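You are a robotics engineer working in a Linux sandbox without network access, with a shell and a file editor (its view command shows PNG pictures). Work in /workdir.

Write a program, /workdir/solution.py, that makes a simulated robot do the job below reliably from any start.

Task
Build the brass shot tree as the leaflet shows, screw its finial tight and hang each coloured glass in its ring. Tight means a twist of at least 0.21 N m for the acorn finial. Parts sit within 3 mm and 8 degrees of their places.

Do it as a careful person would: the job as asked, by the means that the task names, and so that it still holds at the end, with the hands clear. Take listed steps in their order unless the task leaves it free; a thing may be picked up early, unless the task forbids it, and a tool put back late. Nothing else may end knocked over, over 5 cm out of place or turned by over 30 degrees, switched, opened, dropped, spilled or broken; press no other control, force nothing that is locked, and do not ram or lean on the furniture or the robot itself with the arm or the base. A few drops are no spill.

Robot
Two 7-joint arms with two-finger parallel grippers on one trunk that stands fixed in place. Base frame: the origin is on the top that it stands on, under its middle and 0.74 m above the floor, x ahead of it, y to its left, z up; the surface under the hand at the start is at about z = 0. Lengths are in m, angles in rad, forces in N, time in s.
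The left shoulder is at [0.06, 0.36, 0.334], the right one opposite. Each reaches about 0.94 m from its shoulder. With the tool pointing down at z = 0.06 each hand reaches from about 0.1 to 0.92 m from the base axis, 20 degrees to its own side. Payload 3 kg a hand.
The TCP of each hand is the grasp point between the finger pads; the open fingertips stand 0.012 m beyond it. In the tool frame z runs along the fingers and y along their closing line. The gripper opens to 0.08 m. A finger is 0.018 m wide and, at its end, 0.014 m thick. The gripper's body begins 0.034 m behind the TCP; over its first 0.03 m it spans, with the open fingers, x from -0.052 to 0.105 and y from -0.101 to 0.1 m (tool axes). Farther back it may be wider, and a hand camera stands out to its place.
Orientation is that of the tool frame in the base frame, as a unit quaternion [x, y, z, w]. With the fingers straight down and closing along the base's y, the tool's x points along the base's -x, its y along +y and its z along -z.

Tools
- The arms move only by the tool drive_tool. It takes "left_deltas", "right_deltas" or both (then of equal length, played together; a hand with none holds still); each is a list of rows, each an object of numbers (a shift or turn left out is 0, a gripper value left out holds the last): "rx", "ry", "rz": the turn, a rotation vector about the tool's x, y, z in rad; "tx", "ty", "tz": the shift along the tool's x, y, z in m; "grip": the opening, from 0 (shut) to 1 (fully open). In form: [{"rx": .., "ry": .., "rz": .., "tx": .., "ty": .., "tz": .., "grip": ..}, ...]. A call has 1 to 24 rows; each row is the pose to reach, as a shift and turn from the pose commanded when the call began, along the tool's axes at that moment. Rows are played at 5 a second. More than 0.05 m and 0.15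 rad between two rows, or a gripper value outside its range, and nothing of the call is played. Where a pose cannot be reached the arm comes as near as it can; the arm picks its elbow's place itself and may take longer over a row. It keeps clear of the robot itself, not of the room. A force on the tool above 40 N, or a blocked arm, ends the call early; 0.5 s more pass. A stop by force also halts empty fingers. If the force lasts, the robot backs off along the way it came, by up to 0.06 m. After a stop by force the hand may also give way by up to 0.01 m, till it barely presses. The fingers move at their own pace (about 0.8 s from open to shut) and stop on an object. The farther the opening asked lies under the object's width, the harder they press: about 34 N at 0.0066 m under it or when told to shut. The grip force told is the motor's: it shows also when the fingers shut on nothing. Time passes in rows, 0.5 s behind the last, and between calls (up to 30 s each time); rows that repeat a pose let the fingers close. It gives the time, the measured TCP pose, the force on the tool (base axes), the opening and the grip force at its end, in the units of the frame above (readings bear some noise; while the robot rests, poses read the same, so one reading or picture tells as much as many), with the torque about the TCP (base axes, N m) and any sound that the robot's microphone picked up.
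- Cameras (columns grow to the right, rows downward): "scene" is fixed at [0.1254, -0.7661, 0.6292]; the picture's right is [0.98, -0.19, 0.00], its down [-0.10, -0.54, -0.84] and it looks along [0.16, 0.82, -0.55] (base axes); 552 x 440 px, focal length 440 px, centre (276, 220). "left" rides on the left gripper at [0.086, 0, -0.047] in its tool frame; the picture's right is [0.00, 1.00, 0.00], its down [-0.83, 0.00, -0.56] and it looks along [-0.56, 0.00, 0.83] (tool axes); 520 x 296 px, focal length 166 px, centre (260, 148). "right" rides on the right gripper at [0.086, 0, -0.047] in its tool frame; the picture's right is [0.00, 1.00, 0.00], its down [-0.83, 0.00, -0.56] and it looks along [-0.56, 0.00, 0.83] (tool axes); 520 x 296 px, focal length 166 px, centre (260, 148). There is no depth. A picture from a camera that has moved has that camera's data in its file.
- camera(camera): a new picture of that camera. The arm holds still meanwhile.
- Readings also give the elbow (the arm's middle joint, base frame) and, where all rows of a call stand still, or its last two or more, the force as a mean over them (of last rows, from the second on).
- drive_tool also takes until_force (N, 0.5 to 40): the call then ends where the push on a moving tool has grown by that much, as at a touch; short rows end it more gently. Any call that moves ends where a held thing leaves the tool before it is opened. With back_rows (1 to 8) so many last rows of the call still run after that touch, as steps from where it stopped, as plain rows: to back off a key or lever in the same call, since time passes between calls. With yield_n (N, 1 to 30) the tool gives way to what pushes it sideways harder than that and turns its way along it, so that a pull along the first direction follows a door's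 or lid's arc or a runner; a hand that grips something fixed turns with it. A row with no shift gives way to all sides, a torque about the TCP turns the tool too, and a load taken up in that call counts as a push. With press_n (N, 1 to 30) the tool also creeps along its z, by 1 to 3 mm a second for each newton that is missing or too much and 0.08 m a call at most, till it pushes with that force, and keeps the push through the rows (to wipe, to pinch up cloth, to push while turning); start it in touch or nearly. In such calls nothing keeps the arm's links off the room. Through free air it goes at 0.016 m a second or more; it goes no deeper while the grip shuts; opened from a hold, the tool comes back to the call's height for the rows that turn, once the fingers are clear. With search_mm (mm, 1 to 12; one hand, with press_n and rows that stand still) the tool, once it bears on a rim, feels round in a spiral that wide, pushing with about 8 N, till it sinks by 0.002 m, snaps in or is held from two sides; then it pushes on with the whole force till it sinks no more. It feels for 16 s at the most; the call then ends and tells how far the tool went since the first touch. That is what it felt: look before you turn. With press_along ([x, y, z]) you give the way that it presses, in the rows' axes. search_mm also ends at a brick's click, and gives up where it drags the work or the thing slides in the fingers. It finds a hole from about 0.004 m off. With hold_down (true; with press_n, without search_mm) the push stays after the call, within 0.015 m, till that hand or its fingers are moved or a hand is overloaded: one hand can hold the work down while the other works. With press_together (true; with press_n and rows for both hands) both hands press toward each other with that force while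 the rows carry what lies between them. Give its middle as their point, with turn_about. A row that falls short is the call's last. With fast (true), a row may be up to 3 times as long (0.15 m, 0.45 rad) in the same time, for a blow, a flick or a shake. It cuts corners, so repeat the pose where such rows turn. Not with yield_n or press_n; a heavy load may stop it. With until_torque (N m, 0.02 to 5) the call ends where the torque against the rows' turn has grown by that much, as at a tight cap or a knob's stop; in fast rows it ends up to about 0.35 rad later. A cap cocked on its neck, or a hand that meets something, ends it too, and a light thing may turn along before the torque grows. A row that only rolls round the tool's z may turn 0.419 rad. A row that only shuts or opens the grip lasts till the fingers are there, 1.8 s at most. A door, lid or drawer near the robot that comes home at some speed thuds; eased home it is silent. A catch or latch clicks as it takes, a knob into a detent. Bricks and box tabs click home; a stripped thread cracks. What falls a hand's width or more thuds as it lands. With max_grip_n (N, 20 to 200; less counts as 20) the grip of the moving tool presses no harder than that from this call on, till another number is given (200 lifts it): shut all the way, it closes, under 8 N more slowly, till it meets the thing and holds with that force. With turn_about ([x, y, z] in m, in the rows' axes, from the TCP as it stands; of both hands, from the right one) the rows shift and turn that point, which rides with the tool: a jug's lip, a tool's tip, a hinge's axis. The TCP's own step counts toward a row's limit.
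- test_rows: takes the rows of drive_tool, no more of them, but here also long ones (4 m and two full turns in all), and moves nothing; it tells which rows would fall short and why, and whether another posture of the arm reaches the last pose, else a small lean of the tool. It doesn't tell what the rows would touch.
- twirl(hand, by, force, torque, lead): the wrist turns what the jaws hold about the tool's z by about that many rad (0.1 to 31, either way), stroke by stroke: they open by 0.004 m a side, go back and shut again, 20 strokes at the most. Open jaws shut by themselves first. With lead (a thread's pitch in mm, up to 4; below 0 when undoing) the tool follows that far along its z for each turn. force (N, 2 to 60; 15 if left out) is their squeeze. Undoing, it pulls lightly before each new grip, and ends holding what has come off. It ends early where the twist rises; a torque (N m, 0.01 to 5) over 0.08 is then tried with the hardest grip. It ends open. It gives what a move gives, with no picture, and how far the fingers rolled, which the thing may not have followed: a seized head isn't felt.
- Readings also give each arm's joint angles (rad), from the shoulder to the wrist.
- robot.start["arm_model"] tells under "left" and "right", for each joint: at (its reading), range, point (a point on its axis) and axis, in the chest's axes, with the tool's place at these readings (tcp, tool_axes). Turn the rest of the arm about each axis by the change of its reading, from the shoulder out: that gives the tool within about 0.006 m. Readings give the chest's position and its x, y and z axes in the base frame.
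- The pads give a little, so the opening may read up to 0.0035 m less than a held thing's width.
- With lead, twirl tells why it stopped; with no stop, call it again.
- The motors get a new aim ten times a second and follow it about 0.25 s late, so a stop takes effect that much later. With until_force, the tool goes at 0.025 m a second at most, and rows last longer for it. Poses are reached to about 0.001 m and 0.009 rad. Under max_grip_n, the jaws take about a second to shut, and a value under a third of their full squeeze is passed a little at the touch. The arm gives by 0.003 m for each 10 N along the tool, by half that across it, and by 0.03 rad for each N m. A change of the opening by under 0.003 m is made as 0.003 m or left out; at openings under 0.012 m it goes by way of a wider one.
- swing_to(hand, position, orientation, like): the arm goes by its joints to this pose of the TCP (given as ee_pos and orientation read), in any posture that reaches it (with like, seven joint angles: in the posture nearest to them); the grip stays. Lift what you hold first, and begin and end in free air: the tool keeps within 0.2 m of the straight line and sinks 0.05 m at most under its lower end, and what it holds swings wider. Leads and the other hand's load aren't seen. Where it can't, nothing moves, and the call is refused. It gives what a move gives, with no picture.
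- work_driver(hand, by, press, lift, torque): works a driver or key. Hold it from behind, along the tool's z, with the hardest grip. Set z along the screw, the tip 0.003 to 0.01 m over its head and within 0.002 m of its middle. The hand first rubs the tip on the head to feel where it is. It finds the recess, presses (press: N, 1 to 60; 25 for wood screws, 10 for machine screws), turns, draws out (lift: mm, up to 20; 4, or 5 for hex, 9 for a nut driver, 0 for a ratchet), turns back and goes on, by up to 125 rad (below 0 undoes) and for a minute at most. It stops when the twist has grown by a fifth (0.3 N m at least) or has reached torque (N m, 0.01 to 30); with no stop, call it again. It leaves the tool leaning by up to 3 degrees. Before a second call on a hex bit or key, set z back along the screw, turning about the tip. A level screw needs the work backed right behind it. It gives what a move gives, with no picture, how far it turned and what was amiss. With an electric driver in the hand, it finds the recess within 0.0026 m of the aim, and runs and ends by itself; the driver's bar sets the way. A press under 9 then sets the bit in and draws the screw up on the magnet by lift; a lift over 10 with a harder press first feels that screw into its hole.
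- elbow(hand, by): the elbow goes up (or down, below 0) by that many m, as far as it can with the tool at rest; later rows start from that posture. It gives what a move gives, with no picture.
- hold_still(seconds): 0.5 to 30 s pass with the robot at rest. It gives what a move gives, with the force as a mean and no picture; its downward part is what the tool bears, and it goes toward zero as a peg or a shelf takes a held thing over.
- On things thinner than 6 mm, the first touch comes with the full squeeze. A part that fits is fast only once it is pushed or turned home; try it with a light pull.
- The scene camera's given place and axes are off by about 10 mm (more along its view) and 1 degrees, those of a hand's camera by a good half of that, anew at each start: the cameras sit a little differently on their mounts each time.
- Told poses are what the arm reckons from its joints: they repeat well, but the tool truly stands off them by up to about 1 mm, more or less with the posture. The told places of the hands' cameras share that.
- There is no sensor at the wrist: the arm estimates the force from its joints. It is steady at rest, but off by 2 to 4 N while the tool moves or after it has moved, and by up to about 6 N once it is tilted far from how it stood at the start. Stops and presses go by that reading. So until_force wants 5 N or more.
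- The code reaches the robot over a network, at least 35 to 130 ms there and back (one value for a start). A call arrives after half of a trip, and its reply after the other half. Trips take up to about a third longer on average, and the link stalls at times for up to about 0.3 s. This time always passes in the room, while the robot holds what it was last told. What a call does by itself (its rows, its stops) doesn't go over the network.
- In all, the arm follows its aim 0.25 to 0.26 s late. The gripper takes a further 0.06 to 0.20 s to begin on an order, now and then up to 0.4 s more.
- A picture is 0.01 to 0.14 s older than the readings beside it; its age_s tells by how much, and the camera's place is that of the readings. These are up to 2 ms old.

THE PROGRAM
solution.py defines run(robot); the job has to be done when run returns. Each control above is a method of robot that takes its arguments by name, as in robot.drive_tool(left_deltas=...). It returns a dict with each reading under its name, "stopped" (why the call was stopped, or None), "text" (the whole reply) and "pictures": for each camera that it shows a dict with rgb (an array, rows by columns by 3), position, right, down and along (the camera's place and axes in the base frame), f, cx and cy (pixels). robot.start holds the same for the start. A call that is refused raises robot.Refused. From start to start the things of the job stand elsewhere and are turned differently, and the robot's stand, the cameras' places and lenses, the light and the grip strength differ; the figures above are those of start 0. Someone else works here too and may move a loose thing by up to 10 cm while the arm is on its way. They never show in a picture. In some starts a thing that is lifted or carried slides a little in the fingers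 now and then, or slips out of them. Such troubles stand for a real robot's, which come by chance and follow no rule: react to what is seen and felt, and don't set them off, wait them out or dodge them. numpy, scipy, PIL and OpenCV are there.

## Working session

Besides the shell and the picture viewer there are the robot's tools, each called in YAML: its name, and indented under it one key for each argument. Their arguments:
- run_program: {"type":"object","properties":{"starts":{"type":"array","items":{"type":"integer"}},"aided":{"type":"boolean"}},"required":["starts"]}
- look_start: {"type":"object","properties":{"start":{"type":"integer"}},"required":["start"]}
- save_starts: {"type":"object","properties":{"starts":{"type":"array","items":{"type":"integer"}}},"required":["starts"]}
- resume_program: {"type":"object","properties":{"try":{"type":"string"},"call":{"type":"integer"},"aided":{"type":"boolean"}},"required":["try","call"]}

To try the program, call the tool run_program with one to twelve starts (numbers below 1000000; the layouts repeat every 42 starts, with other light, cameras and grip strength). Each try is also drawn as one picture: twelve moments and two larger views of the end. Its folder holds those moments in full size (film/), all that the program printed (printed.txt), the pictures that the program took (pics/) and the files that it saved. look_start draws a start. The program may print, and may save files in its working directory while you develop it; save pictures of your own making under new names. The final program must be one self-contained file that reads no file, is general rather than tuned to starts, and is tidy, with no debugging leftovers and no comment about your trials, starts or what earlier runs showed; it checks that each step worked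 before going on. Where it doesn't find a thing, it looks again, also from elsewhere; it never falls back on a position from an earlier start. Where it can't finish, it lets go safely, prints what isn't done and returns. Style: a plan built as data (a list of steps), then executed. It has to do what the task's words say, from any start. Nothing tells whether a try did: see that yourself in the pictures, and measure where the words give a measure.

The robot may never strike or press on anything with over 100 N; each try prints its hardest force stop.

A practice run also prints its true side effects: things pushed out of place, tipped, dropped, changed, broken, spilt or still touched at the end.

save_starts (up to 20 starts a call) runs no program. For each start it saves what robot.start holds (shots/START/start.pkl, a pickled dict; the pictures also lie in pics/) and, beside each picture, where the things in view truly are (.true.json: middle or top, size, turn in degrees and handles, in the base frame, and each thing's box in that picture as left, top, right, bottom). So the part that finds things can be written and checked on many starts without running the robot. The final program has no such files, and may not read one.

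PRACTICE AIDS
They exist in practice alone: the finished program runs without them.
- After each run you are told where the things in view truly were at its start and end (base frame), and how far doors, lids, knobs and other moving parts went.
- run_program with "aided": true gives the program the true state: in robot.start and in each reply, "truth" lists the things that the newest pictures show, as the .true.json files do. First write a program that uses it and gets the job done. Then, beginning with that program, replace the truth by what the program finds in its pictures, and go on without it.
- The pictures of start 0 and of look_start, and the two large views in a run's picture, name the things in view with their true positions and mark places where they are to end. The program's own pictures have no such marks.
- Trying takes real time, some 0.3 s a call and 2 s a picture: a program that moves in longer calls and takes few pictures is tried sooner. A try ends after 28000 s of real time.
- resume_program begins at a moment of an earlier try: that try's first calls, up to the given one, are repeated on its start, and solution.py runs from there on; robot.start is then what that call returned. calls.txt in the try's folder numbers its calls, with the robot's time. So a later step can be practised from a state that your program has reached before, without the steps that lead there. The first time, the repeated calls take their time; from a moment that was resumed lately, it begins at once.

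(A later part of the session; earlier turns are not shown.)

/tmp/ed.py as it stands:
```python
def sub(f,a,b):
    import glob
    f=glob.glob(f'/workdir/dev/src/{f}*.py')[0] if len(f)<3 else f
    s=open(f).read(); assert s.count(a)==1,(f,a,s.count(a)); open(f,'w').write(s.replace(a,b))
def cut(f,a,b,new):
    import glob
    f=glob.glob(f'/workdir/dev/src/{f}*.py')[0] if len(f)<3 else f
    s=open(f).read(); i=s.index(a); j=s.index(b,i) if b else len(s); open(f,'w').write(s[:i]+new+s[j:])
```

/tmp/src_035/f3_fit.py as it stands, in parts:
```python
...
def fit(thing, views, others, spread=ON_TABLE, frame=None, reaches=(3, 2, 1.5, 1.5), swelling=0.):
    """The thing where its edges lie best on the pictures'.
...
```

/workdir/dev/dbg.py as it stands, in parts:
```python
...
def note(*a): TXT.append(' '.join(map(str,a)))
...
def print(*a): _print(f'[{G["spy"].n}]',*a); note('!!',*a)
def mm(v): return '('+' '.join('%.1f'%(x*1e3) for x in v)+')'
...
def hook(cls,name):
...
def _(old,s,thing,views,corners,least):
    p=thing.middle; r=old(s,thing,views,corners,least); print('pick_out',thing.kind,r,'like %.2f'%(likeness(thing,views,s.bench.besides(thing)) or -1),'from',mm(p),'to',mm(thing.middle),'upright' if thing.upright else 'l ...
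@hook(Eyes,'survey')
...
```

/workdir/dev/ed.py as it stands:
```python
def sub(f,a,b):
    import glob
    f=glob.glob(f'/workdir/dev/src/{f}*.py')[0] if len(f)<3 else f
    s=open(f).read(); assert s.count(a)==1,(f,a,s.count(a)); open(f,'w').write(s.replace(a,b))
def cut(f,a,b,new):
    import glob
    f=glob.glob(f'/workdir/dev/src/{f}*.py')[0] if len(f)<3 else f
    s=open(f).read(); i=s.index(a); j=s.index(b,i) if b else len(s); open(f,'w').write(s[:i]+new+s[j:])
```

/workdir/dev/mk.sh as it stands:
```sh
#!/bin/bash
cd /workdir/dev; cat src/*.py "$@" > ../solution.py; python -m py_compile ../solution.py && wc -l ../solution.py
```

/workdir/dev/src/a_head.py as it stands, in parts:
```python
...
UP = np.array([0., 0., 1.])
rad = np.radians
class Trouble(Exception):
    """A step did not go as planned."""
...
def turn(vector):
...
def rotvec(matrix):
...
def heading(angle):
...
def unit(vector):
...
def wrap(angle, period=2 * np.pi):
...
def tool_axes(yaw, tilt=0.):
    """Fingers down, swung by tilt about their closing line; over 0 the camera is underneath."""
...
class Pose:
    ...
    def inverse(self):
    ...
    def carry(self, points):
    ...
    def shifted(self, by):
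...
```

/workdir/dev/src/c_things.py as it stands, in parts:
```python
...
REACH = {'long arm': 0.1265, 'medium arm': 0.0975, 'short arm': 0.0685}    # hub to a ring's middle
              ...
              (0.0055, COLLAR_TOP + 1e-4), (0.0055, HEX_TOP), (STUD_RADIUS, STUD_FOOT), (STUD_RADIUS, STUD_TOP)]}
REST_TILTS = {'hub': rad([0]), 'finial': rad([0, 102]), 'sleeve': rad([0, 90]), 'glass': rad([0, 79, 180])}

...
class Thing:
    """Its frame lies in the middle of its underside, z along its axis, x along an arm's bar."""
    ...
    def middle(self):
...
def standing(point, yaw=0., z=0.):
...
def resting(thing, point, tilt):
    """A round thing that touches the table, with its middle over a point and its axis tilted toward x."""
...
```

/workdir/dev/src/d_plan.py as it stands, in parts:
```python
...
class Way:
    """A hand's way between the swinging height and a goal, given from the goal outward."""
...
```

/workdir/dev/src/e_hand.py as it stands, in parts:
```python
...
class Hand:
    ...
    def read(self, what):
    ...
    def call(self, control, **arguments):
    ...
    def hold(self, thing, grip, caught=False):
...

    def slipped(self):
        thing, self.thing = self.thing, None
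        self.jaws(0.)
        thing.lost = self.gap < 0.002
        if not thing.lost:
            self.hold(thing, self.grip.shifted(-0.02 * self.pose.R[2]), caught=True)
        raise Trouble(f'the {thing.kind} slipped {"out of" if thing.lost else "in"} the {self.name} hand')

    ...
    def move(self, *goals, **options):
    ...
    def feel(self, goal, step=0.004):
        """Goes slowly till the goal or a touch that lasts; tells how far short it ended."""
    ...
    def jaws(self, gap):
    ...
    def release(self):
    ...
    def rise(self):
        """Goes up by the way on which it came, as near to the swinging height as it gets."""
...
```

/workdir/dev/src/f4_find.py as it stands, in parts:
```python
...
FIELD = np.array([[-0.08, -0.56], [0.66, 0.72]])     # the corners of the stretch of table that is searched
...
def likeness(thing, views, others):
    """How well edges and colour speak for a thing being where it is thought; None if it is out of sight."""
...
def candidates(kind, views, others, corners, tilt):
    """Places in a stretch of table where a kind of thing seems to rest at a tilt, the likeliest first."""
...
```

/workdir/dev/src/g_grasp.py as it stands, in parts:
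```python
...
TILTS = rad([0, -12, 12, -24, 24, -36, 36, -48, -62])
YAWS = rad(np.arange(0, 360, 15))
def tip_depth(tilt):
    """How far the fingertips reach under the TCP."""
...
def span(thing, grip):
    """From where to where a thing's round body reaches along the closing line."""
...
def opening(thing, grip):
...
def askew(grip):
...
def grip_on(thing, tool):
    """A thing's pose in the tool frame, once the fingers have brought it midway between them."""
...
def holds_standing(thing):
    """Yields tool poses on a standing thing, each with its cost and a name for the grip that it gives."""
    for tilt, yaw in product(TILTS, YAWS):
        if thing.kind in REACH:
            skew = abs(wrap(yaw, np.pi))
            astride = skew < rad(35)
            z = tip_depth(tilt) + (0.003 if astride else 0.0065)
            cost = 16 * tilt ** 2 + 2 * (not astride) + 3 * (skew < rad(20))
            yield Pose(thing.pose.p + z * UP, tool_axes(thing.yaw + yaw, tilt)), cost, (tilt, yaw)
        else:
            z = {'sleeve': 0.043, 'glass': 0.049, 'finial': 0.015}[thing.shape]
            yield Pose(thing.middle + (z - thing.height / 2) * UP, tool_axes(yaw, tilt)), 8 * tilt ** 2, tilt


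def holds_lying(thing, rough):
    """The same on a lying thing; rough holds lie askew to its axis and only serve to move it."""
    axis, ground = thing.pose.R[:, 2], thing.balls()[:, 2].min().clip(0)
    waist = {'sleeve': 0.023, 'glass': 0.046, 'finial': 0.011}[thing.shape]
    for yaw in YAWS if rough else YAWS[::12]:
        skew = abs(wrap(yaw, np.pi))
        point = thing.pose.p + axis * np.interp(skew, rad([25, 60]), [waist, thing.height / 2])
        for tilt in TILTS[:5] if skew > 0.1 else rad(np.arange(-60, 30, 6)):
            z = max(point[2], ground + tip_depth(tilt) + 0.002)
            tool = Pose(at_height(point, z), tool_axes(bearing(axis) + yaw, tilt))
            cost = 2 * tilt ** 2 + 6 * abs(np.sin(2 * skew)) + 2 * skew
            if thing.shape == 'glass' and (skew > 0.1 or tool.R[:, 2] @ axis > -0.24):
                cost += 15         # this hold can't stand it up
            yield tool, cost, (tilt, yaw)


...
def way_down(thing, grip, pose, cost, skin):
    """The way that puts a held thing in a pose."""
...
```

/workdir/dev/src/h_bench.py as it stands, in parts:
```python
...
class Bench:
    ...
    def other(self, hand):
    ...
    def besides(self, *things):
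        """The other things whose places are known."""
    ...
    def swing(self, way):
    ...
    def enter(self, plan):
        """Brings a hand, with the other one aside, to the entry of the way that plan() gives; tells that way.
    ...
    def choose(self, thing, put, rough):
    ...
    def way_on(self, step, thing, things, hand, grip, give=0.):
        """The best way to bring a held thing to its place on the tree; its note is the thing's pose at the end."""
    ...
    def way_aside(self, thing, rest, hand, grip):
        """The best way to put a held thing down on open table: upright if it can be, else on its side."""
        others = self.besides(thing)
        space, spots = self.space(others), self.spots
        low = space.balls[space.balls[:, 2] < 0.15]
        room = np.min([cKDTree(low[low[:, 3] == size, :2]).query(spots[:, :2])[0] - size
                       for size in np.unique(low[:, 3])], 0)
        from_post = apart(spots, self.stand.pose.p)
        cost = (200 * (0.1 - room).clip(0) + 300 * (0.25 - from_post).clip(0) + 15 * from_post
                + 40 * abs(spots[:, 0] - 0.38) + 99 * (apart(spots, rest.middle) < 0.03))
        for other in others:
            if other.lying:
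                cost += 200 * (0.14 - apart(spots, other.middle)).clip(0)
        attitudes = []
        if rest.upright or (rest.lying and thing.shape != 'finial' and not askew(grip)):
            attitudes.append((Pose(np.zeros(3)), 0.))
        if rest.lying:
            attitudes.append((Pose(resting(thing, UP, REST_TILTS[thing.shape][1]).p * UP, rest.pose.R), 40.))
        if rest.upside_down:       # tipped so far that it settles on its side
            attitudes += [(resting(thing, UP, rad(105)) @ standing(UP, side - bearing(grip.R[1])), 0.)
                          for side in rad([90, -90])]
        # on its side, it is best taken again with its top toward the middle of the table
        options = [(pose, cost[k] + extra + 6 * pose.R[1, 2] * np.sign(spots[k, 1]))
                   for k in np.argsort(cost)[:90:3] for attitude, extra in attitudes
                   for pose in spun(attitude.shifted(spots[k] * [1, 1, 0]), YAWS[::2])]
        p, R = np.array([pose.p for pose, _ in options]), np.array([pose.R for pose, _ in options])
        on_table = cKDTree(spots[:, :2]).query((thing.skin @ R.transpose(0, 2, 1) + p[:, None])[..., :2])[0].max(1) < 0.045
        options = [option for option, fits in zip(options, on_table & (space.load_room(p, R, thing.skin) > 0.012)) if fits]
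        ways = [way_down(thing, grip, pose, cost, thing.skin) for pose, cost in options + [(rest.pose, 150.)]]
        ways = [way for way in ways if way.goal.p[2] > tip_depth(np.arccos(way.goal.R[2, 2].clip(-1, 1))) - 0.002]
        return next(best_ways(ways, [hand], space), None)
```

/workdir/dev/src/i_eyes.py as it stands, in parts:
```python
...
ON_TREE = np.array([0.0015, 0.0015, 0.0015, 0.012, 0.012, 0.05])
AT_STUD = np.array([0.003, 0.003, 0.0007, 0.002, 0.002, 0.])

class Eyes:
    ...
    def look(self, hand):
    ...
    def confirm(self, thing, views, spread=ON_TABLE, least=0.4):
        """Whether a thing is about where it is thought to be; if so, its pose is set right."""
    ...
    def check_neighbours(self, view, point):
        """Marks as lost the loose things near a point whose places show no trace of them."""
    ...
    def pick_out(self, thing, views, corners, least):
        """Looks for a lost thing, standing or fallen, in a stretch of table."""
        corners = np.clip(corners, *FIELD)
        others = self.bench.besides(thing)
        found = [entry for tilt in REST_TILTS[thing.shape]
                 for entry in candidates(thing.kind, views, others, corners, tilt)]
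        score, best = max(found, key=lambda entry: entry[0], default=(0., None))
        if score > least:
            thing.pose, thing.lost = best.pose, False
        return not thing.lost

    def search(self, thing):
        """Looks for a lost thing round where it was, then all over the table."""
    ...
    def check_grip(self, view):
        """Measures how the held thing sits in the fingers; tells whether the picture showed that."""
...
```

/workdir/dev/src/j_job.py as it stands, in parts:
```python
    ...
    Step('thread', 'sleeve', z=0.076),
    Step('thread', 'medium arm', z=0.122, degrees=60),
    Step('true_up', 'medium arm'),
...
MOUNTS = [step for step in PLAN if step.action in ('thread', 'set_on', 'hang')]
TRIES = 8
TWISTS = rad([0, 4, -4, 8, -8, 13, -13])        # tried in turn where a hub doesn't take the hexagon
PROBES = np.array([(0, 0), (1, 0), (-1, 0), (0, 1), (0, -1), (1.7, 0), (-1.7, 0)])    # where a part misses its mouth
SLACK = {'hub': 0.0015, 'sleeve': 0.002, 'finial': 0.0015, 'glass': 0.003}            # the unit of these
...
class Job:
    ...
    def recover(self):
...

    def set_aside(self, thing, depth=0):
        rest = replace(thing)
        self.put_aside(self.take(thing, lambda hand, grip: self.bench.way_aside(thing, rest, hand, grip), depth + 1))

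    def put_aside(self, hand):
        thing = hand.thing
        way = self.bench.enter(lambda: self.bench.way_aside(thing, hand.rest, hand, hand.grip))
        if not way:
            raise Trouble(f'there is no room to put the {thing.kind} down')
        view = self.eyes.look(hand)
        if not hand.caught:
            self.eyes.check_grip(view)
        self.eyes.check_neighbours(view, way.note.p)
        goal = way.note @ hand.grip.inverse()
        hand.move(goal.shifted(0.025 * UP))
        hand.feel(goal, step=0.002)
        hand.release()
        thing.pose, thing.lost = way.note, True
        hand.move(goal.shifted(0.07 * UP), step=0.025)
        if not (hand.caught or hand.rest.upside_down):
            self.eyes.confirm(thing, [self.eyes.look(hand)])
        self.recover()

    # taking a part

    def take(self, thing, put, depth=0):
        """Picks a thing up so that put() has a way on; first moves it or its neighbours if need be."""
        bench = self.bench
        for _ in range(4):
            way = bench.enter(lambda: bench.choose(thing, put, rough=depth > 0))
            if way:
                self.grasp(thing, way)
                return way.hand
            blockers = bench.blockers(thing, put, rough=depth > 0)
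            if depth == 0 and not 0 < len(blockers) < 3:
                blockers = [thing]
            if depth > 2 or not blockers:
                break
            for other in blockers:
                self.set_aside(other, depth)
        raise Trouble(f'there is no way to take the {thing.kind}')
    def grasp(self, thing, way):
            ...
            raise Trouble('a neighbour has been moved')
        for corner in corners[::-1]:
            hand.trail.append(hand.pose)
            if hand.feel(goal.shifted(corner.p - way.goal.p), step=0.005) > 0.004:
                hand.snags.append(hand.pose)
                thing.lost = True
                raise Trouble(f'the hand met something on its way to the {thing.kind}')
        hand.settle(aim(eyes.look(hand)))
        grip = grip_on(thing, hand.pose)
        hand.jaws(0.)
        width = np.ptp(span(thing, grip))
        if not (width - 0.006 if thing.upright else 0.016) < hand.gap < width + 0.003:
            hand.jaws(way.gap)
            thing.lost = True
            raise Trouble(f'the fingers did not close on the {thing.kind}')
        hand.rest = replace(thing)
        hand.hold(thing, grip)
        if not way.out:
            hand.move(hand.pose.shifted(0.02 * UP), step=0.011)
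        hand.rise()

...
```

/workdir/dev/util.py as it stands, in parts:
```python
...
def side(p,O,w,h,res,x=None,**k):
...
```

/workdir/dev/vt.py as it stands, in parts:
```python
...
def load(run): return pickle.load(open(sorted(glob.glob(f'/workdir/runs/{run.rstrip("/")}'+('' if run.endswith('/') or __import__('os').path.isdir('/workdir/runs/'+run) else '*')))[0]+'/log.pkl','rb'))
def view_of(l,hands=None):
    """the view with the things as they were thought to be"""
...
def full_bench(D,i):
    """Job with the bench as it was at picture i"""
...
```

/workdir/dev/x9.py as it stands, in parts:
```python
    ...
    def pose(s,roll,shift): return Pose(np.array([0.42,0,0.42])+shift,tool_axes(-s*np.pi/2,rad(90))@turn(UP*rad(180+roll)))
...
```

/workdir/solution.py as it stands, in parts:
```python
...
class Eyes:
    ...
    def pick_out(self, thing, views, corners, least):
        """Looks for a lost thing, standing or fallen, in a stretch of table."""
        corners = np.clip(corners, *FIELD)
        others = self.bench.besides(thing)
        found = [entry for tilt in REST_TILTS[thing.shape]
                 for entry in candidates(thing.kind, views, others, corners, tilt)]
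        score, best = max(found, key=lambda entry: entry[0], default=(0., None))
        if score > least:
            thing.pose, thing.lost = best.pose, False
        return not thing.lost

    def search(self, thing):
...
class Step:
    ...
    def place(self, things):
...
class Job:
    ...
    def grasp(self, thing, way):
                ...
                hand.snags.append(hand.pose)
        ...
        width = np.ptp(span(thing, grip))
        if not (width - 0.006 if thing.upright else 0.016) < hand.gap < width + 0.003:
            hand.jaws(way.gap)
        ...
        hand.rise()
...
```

```bash
cd /workdir/dev; cat > p_.py <<'E'
from ed import *
sub('c',"REST_TILTS = {'hub': rad([0]),","REST_TILTS = {'hub': rad([0, 180]),")
cut('g','''    for tilt, yaw in product(TILTS, YAWS):
        if thing.kind in REACH:''','def holds_lying','''    for tilt, yaw in product(TILTS, YAWS):
        if thing.kind in REACH:
            skew = abs(wrap(yaw, np.pi))
            astride = skew < rad(35)
            if thing.upside_down and not astride:
                continue
            z = tip_depth(tilt) + (0.003 if astride else 0.0065)
            axes, name = tool_axes(thing.yaw + yaw, tilt), (tilt, yaw)
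            cost = 16 * tilt ** 2 + 2 * (not astride) + 3 * (skew < rad(20))
        else:
            z = {'sleeve': 0.043, 'glass': 0.049, 'finial': 0.015}[thing.shape]
            axes, name, cost = tool_axes(yaw, tilt), tilt, 8 * tilt ** 2
        yield Pose(thing.middle + (z - thing.height / 2) * UP, axes), cost, name


''')
cut('h','''        attitudes = []
        if rest.upright''','''        # on its side''','''        dangling = Pose(np.zeros(3), tool_axes(0.)) @ grip
        attitudes = [(dangling.shifted(UP * max(0.012, -dangling.carry(thing.skin)[:, 2].min())), 120.)]
        if rest.upright or (rest.lying and thing.shape != 'finial' and not askew(grip)):
            attitudes.append((Pose(np.zeros(3)), 0.))
        if rest.lying:
            attitudes.append((Pose(resting(thing, UP, REST_TILTS[thing.shape][1]).p * UP, rest.pose.R), 40.))
        if rest.upside_down:
            attitudes.append((resting(thing, UP, np.pi), 0.))
''')
sub('h','options + [(rest.pose, 150.)]','options + [(rest.pose, 90.)]')
sub('h','upright if it can be, else on its side."""','upright if it can be, else as it lay or hangs."""')
cut('j','''    def set_aside(self''','''    # taking a part''','''    def set_aside(self, thing, depth=0):
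        rest = replace(thing)
        hand = self.take(thing, lambda hand, grip: self.bench.way_aside(thing, rest, hand, grip), depth + 1)
        self.put_aside(self.turn_over(hand) if rest.upside_down else hand)

    def turn_over(self, giver):
        """Passes a thing that is held by its underside to the other hand, whose fingers cross the giver's."""
        bench, thing, taker = self.bench, giver.thing, self.bench.other(giver)
        across = unit(taker.chain.shoulder - giver.chain.shoulder)
        level = Pose(MEETING, turn(np.cross(UP, across) * np.pi / 2))
        offers = [way_down(thing, giver.grip, level @ standing(UP, roll), 0., thing.skin) for roll in YAWS]
        if not bench.enter(lambda: bench.best(offers, bench.besides(thing), [giver])):
            raise Trouble(f'the {thing.kind} cannot be held out')
        self.eyes.check_grip(self.eyes.look(giver))
        holds = [thing.pose @ hold for hold, _, _ in holds_standing(Thing(thing.kind, standing(UP)))]
        ways = [Way(hold, gap=opening(thing, grip_on(thing, hold)), out=(0.09 * across,)) for hold in holds
                if hold.R[:, 2] @ thing.pose.R[:, 2] < -0.99 and abs(hold.R[:, 1] @ giver.pose.R[:, 1]) < 0.15]
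        way = bench.best(ways, bench.besides(thing), [taker])
        if not way:
            raise Trouble(f'the {thing.kind} cannot be taken over')
        bench.swing(way)
        taker.jaws(way.gap)
        taker.trail = [taker.pose]
        taker.move(way.goal.shifted(0.03 * across))
        if taker.feel(way.goal) > 0.004 or not taker.close_on(thing, way.gap):
            raise Trouble(f'the {taker.name} hand did not get hold of the {thing.kind}')
        taker.rest = replace(thing, pose=standing(giver.rest.middle, giver.rest.yaw))
        giver.release()
        giver.move(giver.pose.shifted(-0.06 * across), step=0.015)
        taker.rise()
        return taker

    def put_aside(self, hand):
        thing = hand.thing
        way = self.bench.enter(lambda: self.bench.way_aside(thing, hand.rest, hand, hand.grip))
        if not way:
            raise Trouble(f'there is no room to put the {thing.kind} down')
        view = self.eyes.look(hand)
        if not (hand.caught or askew(hand.grip)):
            self.eyes.check_grip(view)
        self.eyes.check_neighbours(view, way.note.p)
        goal = way.note @ hand.grip.inverse()
        if np.linalg.norm(rotvec(way.goal.R.T @ goal.R)) > rad(8):    # only the planned way is known to be clear
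            goal = way.goal
        hand.move(goal.shifted(0.025 * UP))
        hand.feel(goal, step=0.002)
        hand.release()
        thing.pose, thing.lost = way.note, True
        hand.move(goal.shifted(0.07 * UP), step=0.025)
        if not hand.caught and way.cost < 120:
            self.eyes.confirm(thing, [self.eyes.look(hand)])
        self.recover()

''')
cut('j','''        grip = grip_on(thing, hand.pose)
        hand.jaws(0.)''','''        if not way.out:''','''        hand.rest = replace(thing)
        if not hand.close_on(thing, way.gap):
            thing.lost = True
            raise Trouble(f'the fingers did not close on the {thing.kind}')
''')
sub('e','''    def slipped(self):''','''    def close_on(self, thing, gap):
        """Takes hold of a thing between the fingers; if they don't find its width, they open to the gap again."""
        grip = grip_on(thing, self.pose)
        self.jaws(0.)
        width = np.ptp(span(thing, grip))
        if (0.016 if askew(grip) or thing.shape != 'hub' and not thing.upright else width - 0.006) < self.gap < width + 0.003:
            self.hold(thing, grip)
        else:
            self.jaws(gap)
        return self.thing is thing

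    def slipped(self):''')
sub('j','''TRIES = 8
''','''TRIES = 8
MEETING = np.array([0.42, 0., 0.41])            # where one hand passes a thing to the other
''')
sub('i','''        score, best = max(found, key=lambda entry: entry[0], default=(0., None))
''','''        score, best = max(found, key=lambda entry: entry[0], default=(0., None))
        if best and thing.kind in REACH:          # one of its rings may lie on something
            leaning = fit(best, views, others, LEANING, reaches=(8, 6, 4, 3, 2, 1.5, 1.5))
            if (likeness(leaning, views, others) or 0.) > score + 0.08:
                score, best = likeness(leaning, views, others), leaning
''')
sub('i','''AT_STUD =''','''LEANING = np.array([0.005, 0.005, 0.005, 0.05, 0.1, 0.1])
AT_STUD =''')
E
python p_.py; rm p_.py
cat > /tmp/e4.py <<'E'
exec(open('/workdir/dev/vt.py').read())
D=load('041_start13'); L=D['log']
for k in (40,45,50):
    job,b,h=full_bench(D,k); V=[view_of(l) for l in L[k:k+3]]
    t=next(t for t in b.things if t.kind=='medium arm'); others=b.besides(t); t.lost=True
    C=np.clip([t.middle[:2]-0.2,t.middle[:2]+0.2],*FIELD)
    for tilt in (0,np.pi):
        f=candidates(t.kind,V,others,C,tilt); s,g=f[0]; l=fit(g,V,others,LEANING,reaches=(8,6,4,3,2,1.5,1.5))
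        print(k,tilt,round(s,2),mm(g.middle),'leaning',round(likeness(l,V,others),2),mm(l.middle),np.degrees(np.arccos(l.pose.R[2,2])).round(1))
    job.eyes.pick_out(t,V,C,0.55); print(t.upside_down,mm(t.middle))
    for i in (k+3,k+4):
        v=view_of(L[i]); print('  confirm',job.eyes.confirm(t,[v]),mm(t.middle),likeness(t,[v],others))
t0=time.time(); step=MOUNTS[2]; print(b.choose(t,lambda hand,grip:b.way_on(step,t,b.besides(t),hand,grip),False),time.time()-t0)
rest=replace(t); w=b.choose(t,lambda hand,grip:b.way_aside(t,rest,hand,grip),True); print(w.hand.name,w.goal,w.note,w.cost,time.time()-t0)
E
OMP_NUM_THREADS=1 python /tmp/e4.py
```

```text
40 0 0.67 (417.7 312.3 8.9) leaning 0.85 (417.6 312.1 22.4) 1.8
40 3.141592653589793 0.9 (417.7 312.3 8.9) leaning 0.9 (417.7 312.6 8.5) 178.2
True (417.7 312.3 8.9)
  confirm True (417.0 312.3 8.9) 0.8322176789023596
  confirm True (417.7 312.3 8.9) 0.6510072845409819
45 0 0.61 (418.4 313.3 8.9) leaning 0.84 (417.6 312.4 22.1) 0.5
45 3.141592653589793 0.88 (417.9 312.4 8.9) leaning 0.89 (417.7 312.4 8.3) 179.6
True (417.9 312.4 8.9)
  confirm True (416.6 312.1 8.9) 0.8229720757868322
  confirm True (417.0 312.0 8.9) 0.6276807292376855
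50 0 0.66 (418.0 311.4 8.9) leaning 0.85 (417.6 312.5 21.9) 1.4
50 3.141592653589793 0.9 (417.7 312.7 8.9) leaning 0.9 (417.7 312.8 8.0) 178.9
True (417.7 312.7 8.9)
  confirm True (416.9 312.1 8.9) 0.8185468709690533
  confirm True (417.2 312.4 8.9) 0.637004713202533
None 1.3900175094604492
left Pose(p=array([0.417, 0.312, 0.017]), R=array([[-0.872,  0.452, -0.185],
       [ 0.442,  0.892,  0.094],
       [ 0.208,  0.   , -0.978]])) (np.float64(-0.20943951023931956), np.float64(2.6179938779914944)) 1.579322439687442 7.912947654724121
```

```bash
cd /workdir/dev; cat > p_.py <<'E'
from ed import *
sub('e',"(0.016 if askew(grip) or thing.shape != 'hub' and not thing.upright else width - 0.006)","(width - 0.006 if thing.upright else 0.016)")
cut('i','''        found = [entry for tilt in REST_TILTS''','''        if score > least:''','''        found = [entry for tilt in REST_TILTS[thing.shape]
                 for entry in candidates(thing.kind, views, others, corners, tilt)[:1]]
        if thing.kind in REACH:    # one of its rings may lie on something
            leaning = [fit(guess, views, others, LEANING, reaches=(8, 6, 4, 3, 2, 1.5, 1.5)) for _, guess in found]
            found += [((likeness(guess, views, others) or 0.) - 0.08, guess) for guess in leaning]
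        score, best = max(found, key=lambda entry: entry[0], default=(0., None))
''')
E
python p_.py; rm p_.py
cat > mkres.py <<'E'
# python mkres.py RUN PICTURE FIRST LAST [extra files] : solution.py that goes on from that picture with PLAN[FIRST:LAST]
import sys,pickle,base64,subprocess,zlib
run,i,a,z=sys.argv[1],*map(int,sys.argv[2:5])
D=pickle.load(open(f'/workdir/runs/{run}/log.pkl','rb')); L=D['log']; l=L[i]
hands={x['hand']:(x['mount'],x['colour']) for x in L[14:i+1]}
for h in ('left','right'):
    if h not in hands: hands[h]=next((x['mount'],x['colour']) for x in L[i:] if x['hand']==h)
S=dict(readings=l['readings'],things=l['things'],hands=hands,world=D['world'],held=l['held'],grip=l['grip'],hand=l['hand'])
open('/tmp/res.py','w').write(f'''
import base64,zlib
S=pickle.loads(zlib.decompress(base64.b64decode("{base64.b64encode(zlib.compress(pickle.dumps(S))).decode()}")))
PLAN=PLAN[{a}:{z}]
@hook(Job,'__init__')
def _(old,s,robot):
    robot.start=dict(S['readings'],**robot.start); old(s,robot); b=s.bench
    b.things=[Thing(k,Pose(*p),x,y) for k,p,x,y in S['things']]; b.stand=b.things[0]; G['world']=b.leaflets,b.clutter,b.spots,b.wall=S['world']
    for h in b.hands:
        h.mount=Pose(*S['hands'][h.name][0]); h.table_colour=S['hands'][h.name][1]
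        if S['held'] is not None and h.name==S['hand']:
            t=b.things[S['held']]; h.hold(t,Pose(*S['grip'])); h.rest=next(Thing(t.kind,Pose(*x)) for x in [{"S['things'][S['held']][1]"}])
    for m in MOUNTS:
        for t in b.things:
            if t.placed and t.kind==m.kind and np.linalg.norm(t.pose.p-m.place(b.things).p)<0.012: s.parts[m]=t
''')
subprocess.run(['./mk.sh','dbg.py','/tmp/res.py',*sys.argv[5:]]); print('call',l['call'])
E
python mkres.py 041_start13 42 5 7; grep -n "^ *18[6-9]" ../runs/041_start13/calls.txt | cut -c1-150
```

```text
2173 ../solution.py
call 188
186:186 314.1 s camera
187:187 316.2 s swing_to
188:188 316.4 s camera
189:189 325.3 s swing_to
```

resume_program:
  try: "041_start13"
  call: 188
  aided: true

```text
start 13: the program ran to its end; ended at 449 s after 73 calls; force stops 0; side effects: none; picture: runs/043_start13/film.png
truly, at the start (base frame, m): tree stand middle [0.357, 0.061, 0.108], turned -92.0 degrees; long tree arm middle [0.375, 0.18, 0.009], turned 0.0 degrees; spacer sleeve middle [0.205, 0.243, 0.023], turned 52.0 degrees; green shooter glass middle [0.398, -0.085, 0.029], turned 7.0 degrees; green shooter glass middle [0.222, -0.001, 0.029], turned -172.0 degrees; medium tree arm middle [0.416, 0.255, 0.009], turned 1.0 degrees; spacer sleeve middle [0.129, 0.013, 0.023], turned 28.0 degrees; orange shooter glass middle [0.473, -0.22, 0.029], turned 51.0 degrees; orange shooter glass middle [0.495, 0.0, 0.029], turned -55.0 degrees; short tree arm middle [0.278, 0.376, 0.009], turned 15.0 degrees; blue shooter glass middle [0.523, -0.104, 0.029], turned 177.0 degrees; blue shooter glass middle [0.266, -0.285, 0.029], turned 89.0 degrees; acorn finial middle [0.288, -0.129, 0.012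], turned 26.0 degrees; shot tree leaflet middle [0.674, -0.11, 0.133], turned -90.0 degrees; red dasher bottle middle [0.465, -0.375, 0.05], turned -90.0 degrees; small rye bottle middle [0.49, -0.465, 0.07], turned -90.0 degrees
truly, at the end (base frame, m): tree stand middle [0.304, 0.055, 0.108], turned -92.0 degrees; long tree arm middle [0.304, 0.055, 0.067], turned 85.0 degrees; spacer sleeve middle [0.205, 0.243, 0.023], turned 52.0 degrees; green shooter glass middle [0.398, -0.085, 0.029], turned 7.0 degrees; green shooter glass middle [0.222, -0.001, 0.029], turned -172.0 degrees; medium tree arm middle [0.304, 0.055, 0.131], turned 145.0 degrees; spacer sleeve middle [0.304, 0.055, 0.099], turned -5.0 degrees; orange shooter glass middle [0.473, -0.22, 0.029], turned 51.0 degrees; orange shooter glass middle [0.495, 0.0, 0.029], turned -55.0 degrees; short tree arm middle [0.278, 0.376, 0.009], turned 15.0 degrees; blue shooter glass middle [0.523, -0.104, 0.029], turned 177.0 degrees; blue shooter glass middle [0.266, -0.285, 0.029], turned 89.0 degrees; acorn finial middle [0.288, -0.129, 0.012], turned 26.0 degrees; copper stirring spoon middle [0.237, -0.727, 0.021], turned -90.0 degrees; absinthe glass middle [0.42, 0.695, 0.053], turned -90.0 degrees; spoon holder middle [0.237, -0.72, 0.013], turned -90.0 degrees
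[6] pick_out medium arm True like 0.90 from (415.0 256.0 315.2) to (417.9 312.6 8.9) lying 
[6] aside medium arm
[73] The tree is built, its finial is tight and the six glasses hang in their rings.
```

```bash
cd /workdir/runs; cut -c1-190 043_start13/log.txt
```

```text
STEP thread the medium arm call 0 cpu 1
    [1] swing l [0.3866, 0.1245, 0.35] F[-0.7, -0.2, -0.9] g0.08 t318.9 
    [2] pic 0 left
    [3] swing l [0.543, 0.167, 0.3493] F[-1.0, 1.4, -1.3] g0.08 t321.6 
    [4] pic 1 left
    [5] swing l [0.4276, 0.3465, 0.3499] F[0.0, -1.2, -2.0] g0.08 t323.6 
    [6] pic 2 left
!! pick_out medium arm True like 0.90 from (415.0 256.0 315.2) to (417.9 312.6 8.9) lying 
!! aside medium arm
    [7] swing l [0.4177, 0.3121, 0.3497] F[-2.2, 0.0, -1.6] g0.08 t347.6 
  GRASP medium arm left (417.9 312.6 16.6) yaw -27 tilt -12 cost 1.6 out 0
    [9] drive l [0.4181, 0.3122, 0.35] F[-1.8, -0.4, -1.3] g0.046 t349.0 
    [10] drive l [0.4179, 0.3121, 0.0865] F[-0.4, -0.7, -1.2] g0.046 t351.2 
    [11] pic 3 left
  confirm medium arm True like 0.84 shift (-1.2 -0.2 0.0) 
  neighbours sho 0.34:0.83
    [12] drive l [0.4171, 0.3127, 0.0166] F[0.3, 0.1, -1.2] g0.046 t355.2 6.0
    [13] pic 4 left
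  confirm medium arm True like 0.66 shift (0.8 -0.2 0.0) 
    [14] drive l [0.4176, 0.3115, 0.0163] F[0.6, -0.7, -2.3] g0.046 t356.3 
    [15] drive l [0.4177, 0.3128, 0.0166] F[-0.3, -1.6, -2.9] g0.046 t357.2 
    [16] drive l [0.4177, 0.3128, 0.0164] F[-0.3, -0.7, -2.7] g0.0277 t358.4 
    [17] drive l [0.4174, 0.3131, 0.037] F[-0.2, -0.2, -3.1] g0.0277 t359.5 
    [18] drive l [0.4173, 0.3111, 0.0863] F[1.0, 0.5, -3.2] g0.0277 t360.5 
    [19] drive l [0.4169, 0.3126, 0.3503] F[-1.2, 0.1, -2.7] g0.0277 t362.7 
    [20] swing l [0.3968, 0.1233, 0.3542] F[-1.3, -3.3, -2.7] g0.0277 t365.0 
    [21] swing l [0.4198, -0.0016, 0.4195] F[2.0, -4.1, -1.9] g0.0277 t367.0 
    [22] pic 5 left
  grip medium arm True sup 0.74/211 slide (-0.6 -0.5 -0.2) [0.2 0.1 0.6] ERR (0.2 -0.3 0.3) yaw -0.3 tilt 90/90
    [23] swing r [0.4553, -0.4033, 0.381] F[0.5, -0.9, 0.2] g0.0371 t370.7 
    [24] swing r [0.4199, -0.1086, 0.4307] F[-0.1, 0.3, 0.5] g0.0371 t372.9 
    [25] drive r [0.42, -0.1087, 0.4305] F[-0.1, 0.2, 0.4] g0.046 t373.9 
    [26] drive r [0.42, -0.0485, 0.4202] F[-0.3, 0.8, 0.3] g0.046 t374.9 
    [27] drive r [0.4208, -0.0192, 0.4201] F[-0.1, 0.4, -0.3] g0.046 t377.2 6.0
    [28] drive r [0.4204, -0.0192, 0.4197] F[-1.6, 1.0, 0.8] g0.0277 t378.7 
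    [29] drive l [0.4195, -0.0011, 0.4201] F[-0.2, -3.8, 0.2] g0.0456 t379.7 
    [30] drive l [0.4197, 0.0584, 0.42] F[-0.7, -5.1, 0.9] g0.0456 t381.5 
    [31] drive r [0.4196, -0.1091, 0.4309] F[-0.1, 1.6, -1.0] g0.0277 t382.8 
    [32] swing l [0.4722, 0.3965, 0.3775] F[-0.3, -3.4, -0.4] g0.0456 t385.4 
    [33] swing l [0.2603, 0.74, 0.4042] F[-0.1, 0.0, -0.8] g0.0456 t388.1 
    [34] swing r [0.432, 0.0766, 0.3944] F[0.2, 1.4, -0.9] g0.0277 t390.3 
    [35] swing r [0.4205, 0.2811, 0.3499] F[-0.9, -0.1, -1.6] g0.0277 t392.5 
    [37] pic 6 right
  grip medium arm True sup 0.78/352 slide (1.2 0.4 1.1) [0.5 0.3 0.6] ERR (-0.8 -0.7 -0.1) yaw 0.5 tilt 1/1
  neighbours sho 0.97:0.82
    [38] drive r [0.4192, 0.2809, 0.0454] F[-0.5, 1.3, -1.1] g0.0277 t396.0 
    [39] drive r [0.4204, 0.2817, 0.0203] F[-0.6, 1.8, 0.5] g0.0277 t399.2 6.0
    [40] drive r [0.4205, 0.2816, 0.0192] F[-1.5, 0.7, -0.4] g0.0456 t400.3 
    [41] drive r [0.4202, 0.2817, 0.0901] F[-0.1, 1.6, -0.3] g0.0456 t401.5 
    [42] pic 7 right
  confirm medium arm True like 0.90 shift (0.7 -0.0 -0.0) ERR (-0.3 -0.0 -0.1) yaw 0.5 tilt 0/0
    [43] drive r [0.421, 0.2831, 0.3497] F[-0.2, 2.2, -0.9] g0.0456 t404.0 
    [44] swing r [0.659, -0.359, 0.428] F[-0.4, 2.0, -1.2] g0.0456 t407.4 
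    [45] swing r [0.2594, -0.7405, 0.4041] F[-0.8, 1.1, -0.3] g0.0456 t409.7 
    [46] swing l [0.4212, 0.2805, 0.35] F[0.9, 0.2, -0.8] g0.0456 t412.6 
  GRASP medium arm left (420.7 280.0 15.0) yaw 0 tilt 0 cost 1.1 out 0
    [48] drive l [0.4212, 0.2805, 0.35] F[0.9, 0.1, -0.8] g0.0456 t413.6 
    [49] drive l [0.4213, 0.2789, 0.0847] F[-0.1, -1.2, 0.0] g0.0456 t415.8 
    [50] pic 8 left
  confirm medium arm True like 0.80 shift (-0.1 0.5 0.0) ERR (-0.4 0.5 -0.1) yaw 0.3 tilt 0/0
  neighbours sho 0.34:0.82
    [51] drive l [0.4207, 0.2803, 0.0149] F[-0.3, 0.9, 0.2] g0.0456 t419.6 6.0
    [52] pic 9 left
  confirm medium arm True like 0.73 shift (0.9 0.2 0.0) ERR (0.5 0.6 -0.1) yaw 0.6 tilt 0/0
    [53] drive l [0.4216, 0.2813, 0.015] F[-0.5, 0.8, 0.1] g0.0456 t420.7 
    [54] drive l [0.4216, 0.2805, 0.016] F[-0.5, 0.9, -0.4] g0.0456 t421.6 
    [55] drive l [0.4215, 0.2804, 0.016] F[-0.6, 0.8, -0.4] g0.0277 t422.7 
    [56] drive l [0.4213, 0.2802, 0.0356] F[-0.5, 1.2, -3.2] g0.0277 t423.7 
    [57] drive l [0.4212, 0.2794, 0.0846] F[0.3, -0.2, -2.0] g0.0277 t424.8 
    [58] drive l [0.4215, 0.2803, 0.3495] F[-0.2, 1.8, -2.3] g0.0277 t427.0 
    [59] swing l [0.3034, 0.0551, 0.3502] F[-0.4, 0.9, -3.1] g0.0277 t428.8 
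    [61] pic 10 left
  sight stand sup 0.73/182 shift (0.2 0.1 0.0) ERR (0.2 0.3 0.0) yaw -2.2 tilt 0/0
  grip medium arm True sup 0.87/194 slide (-0.2 0.2 -0.3) [-0.4  0.4 -0.4] ERR (0.5 0.4 -0.6) yaw 0.7 tilt 0/0
    [62] drive l [0.3047, 0.0556, 0.2433] F[-0.4, -1.3, -0.4] g0.0277 t431.2 
    [63] pic 11 left
  sight stand sup 0.78/167 shift (0.5 0.1 0.0) ERR (0.2 0.3 0.0) yaw -2.2 tilt 0/0
  grip medium arm True sup 0.86/192 slide (0.2 -0.2 0.0) [0. 0. 0.] ERR (0.5 -0.3 -0.5) yaw 0.3 tilt 0/0
    [64] drive l [0.3045, 0.0558, 0.2437] F[-0.5, -1.0, -1.3] g0.0277 t432.7 
    [65] drive l [0.3057, 0.0548, 0.2442] F[0.1, -0.5, -3.2] g0.0277 t433.6 
    [66] drive l [0.3051, 0.0558, 0.2343] F[0.3, 0.8, -1.1] g0.0277 t434.8 6.0
    [67] drive l [0.3051, 0.0553, 0.189] F[0.9, 3.7, -2.4] g0.0277 t439.2 6.0
    [68] drive l [0.3049, 0.0543, 0.1892] F[1.8, -0.4, -1.4] g0.0456 t440.2 
    [69] drive l [0.3036, 0.0544, 0.2342] F[-0.7, 0.1, -0.4] g0.0456 t441.7 
    [70] pic 12 left
  confirm medium arm True like 0.78 shift (0.4 -0.5 0.0) ERR (0.6 -0.3 -0.1) yaw 0.6 tilt 0/0
STEP true_up the medium arm call 70 cpu 32
    [71] drive l [0.3034, 0.0536, 0.3496] F[0.2, -1.1, -0.2] g0.0456 t444.3 
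    [72] swing l [0.4669, 0.3923, 0.3879] F[0.1, 0.1, -0.7] g0.0456 t446.4 
    [73] swing l [0.2613, 0.7398, 0.4043] F[0.8, -0.3, 0.1] g0.0456 t449.0 
!! The tree is built, its finial is tight and the six glasses hang in their rings.
```

View /workdir/runs/043_start13/film.png

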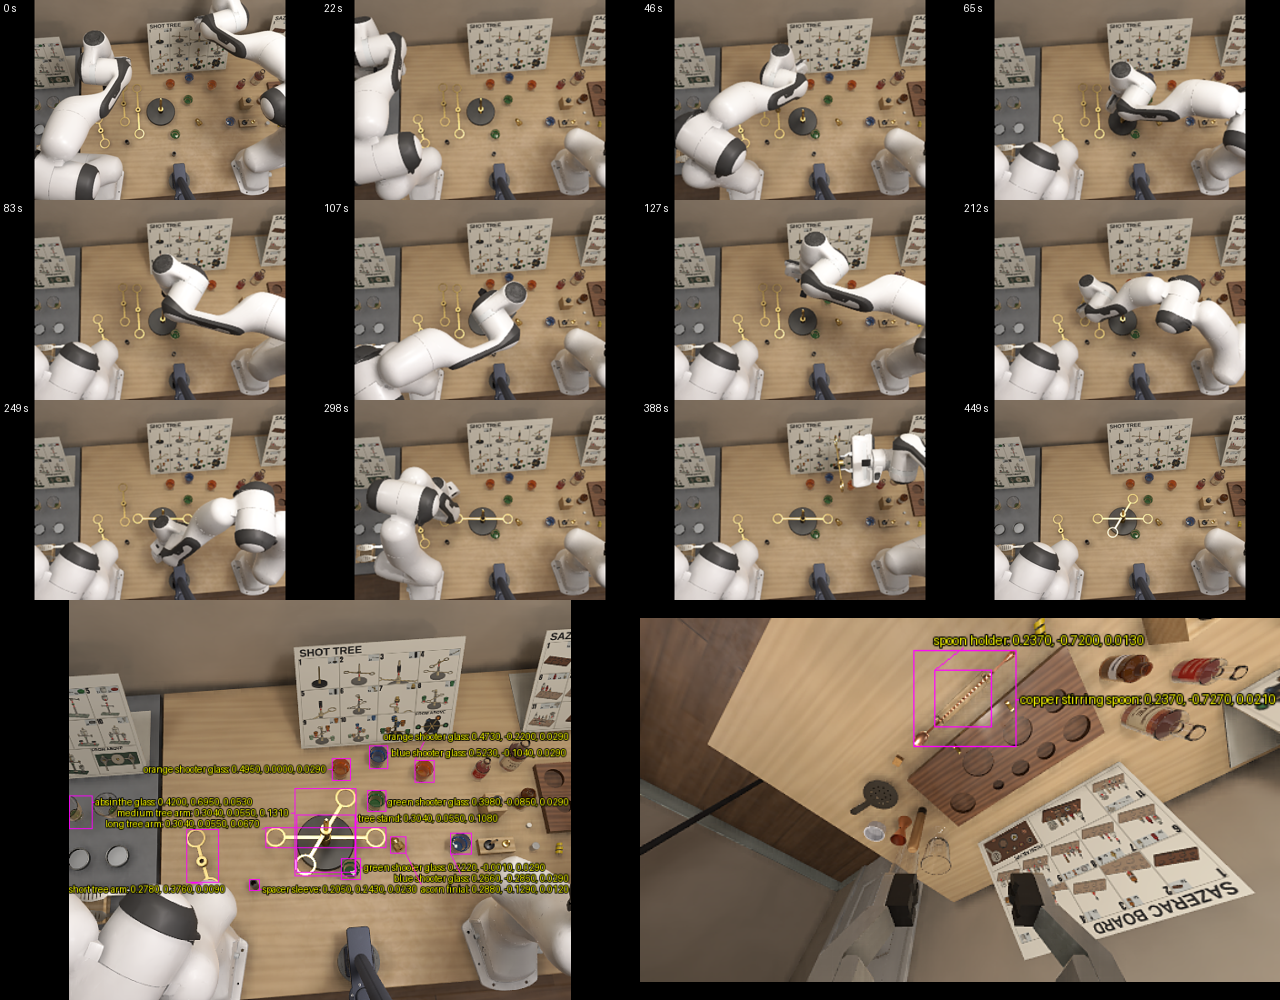

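```bash
cd /workdir/dev; cat > inj.py <<'E'

# ---- practice only: let go of parts in mid-air, to exercise the recovery
DICE=np.random.default_rng(); DROPPED=[]
@hook(Job,'grasp')
def _(old,s,thing,w):
    old(s,thing,w); hand=w.hand
    if thing in DROPPED or DICE.random()>0.75: return
    DROPPED.append(thing)
    with suppress(FellShort):
        hand.move(Pose(hand.pose.p-UP*DICE.uniform(0,0.12),turn(heading(DICE.uniform(0,7))*DICE.uniform(0,0.3))@hand.pose.R))
    hand.thing=None; hand.jaws(0.08); thing.lost=True; hand.call('hold_still',seconds=1.5) if 0 else None
    raise Trouble(f'INJECTED drop of the {thing.kind}')
E
sed -i "s/'upright' if thing.upright else 'lying'/'tilt %.0f'%np.degrees(np.arccos(thing.pose.R[2,2].clip(-1,1)))/" dbg.py; ./mk.sh dbg.py inj.py
```

```text
2170 ../solution.py
```

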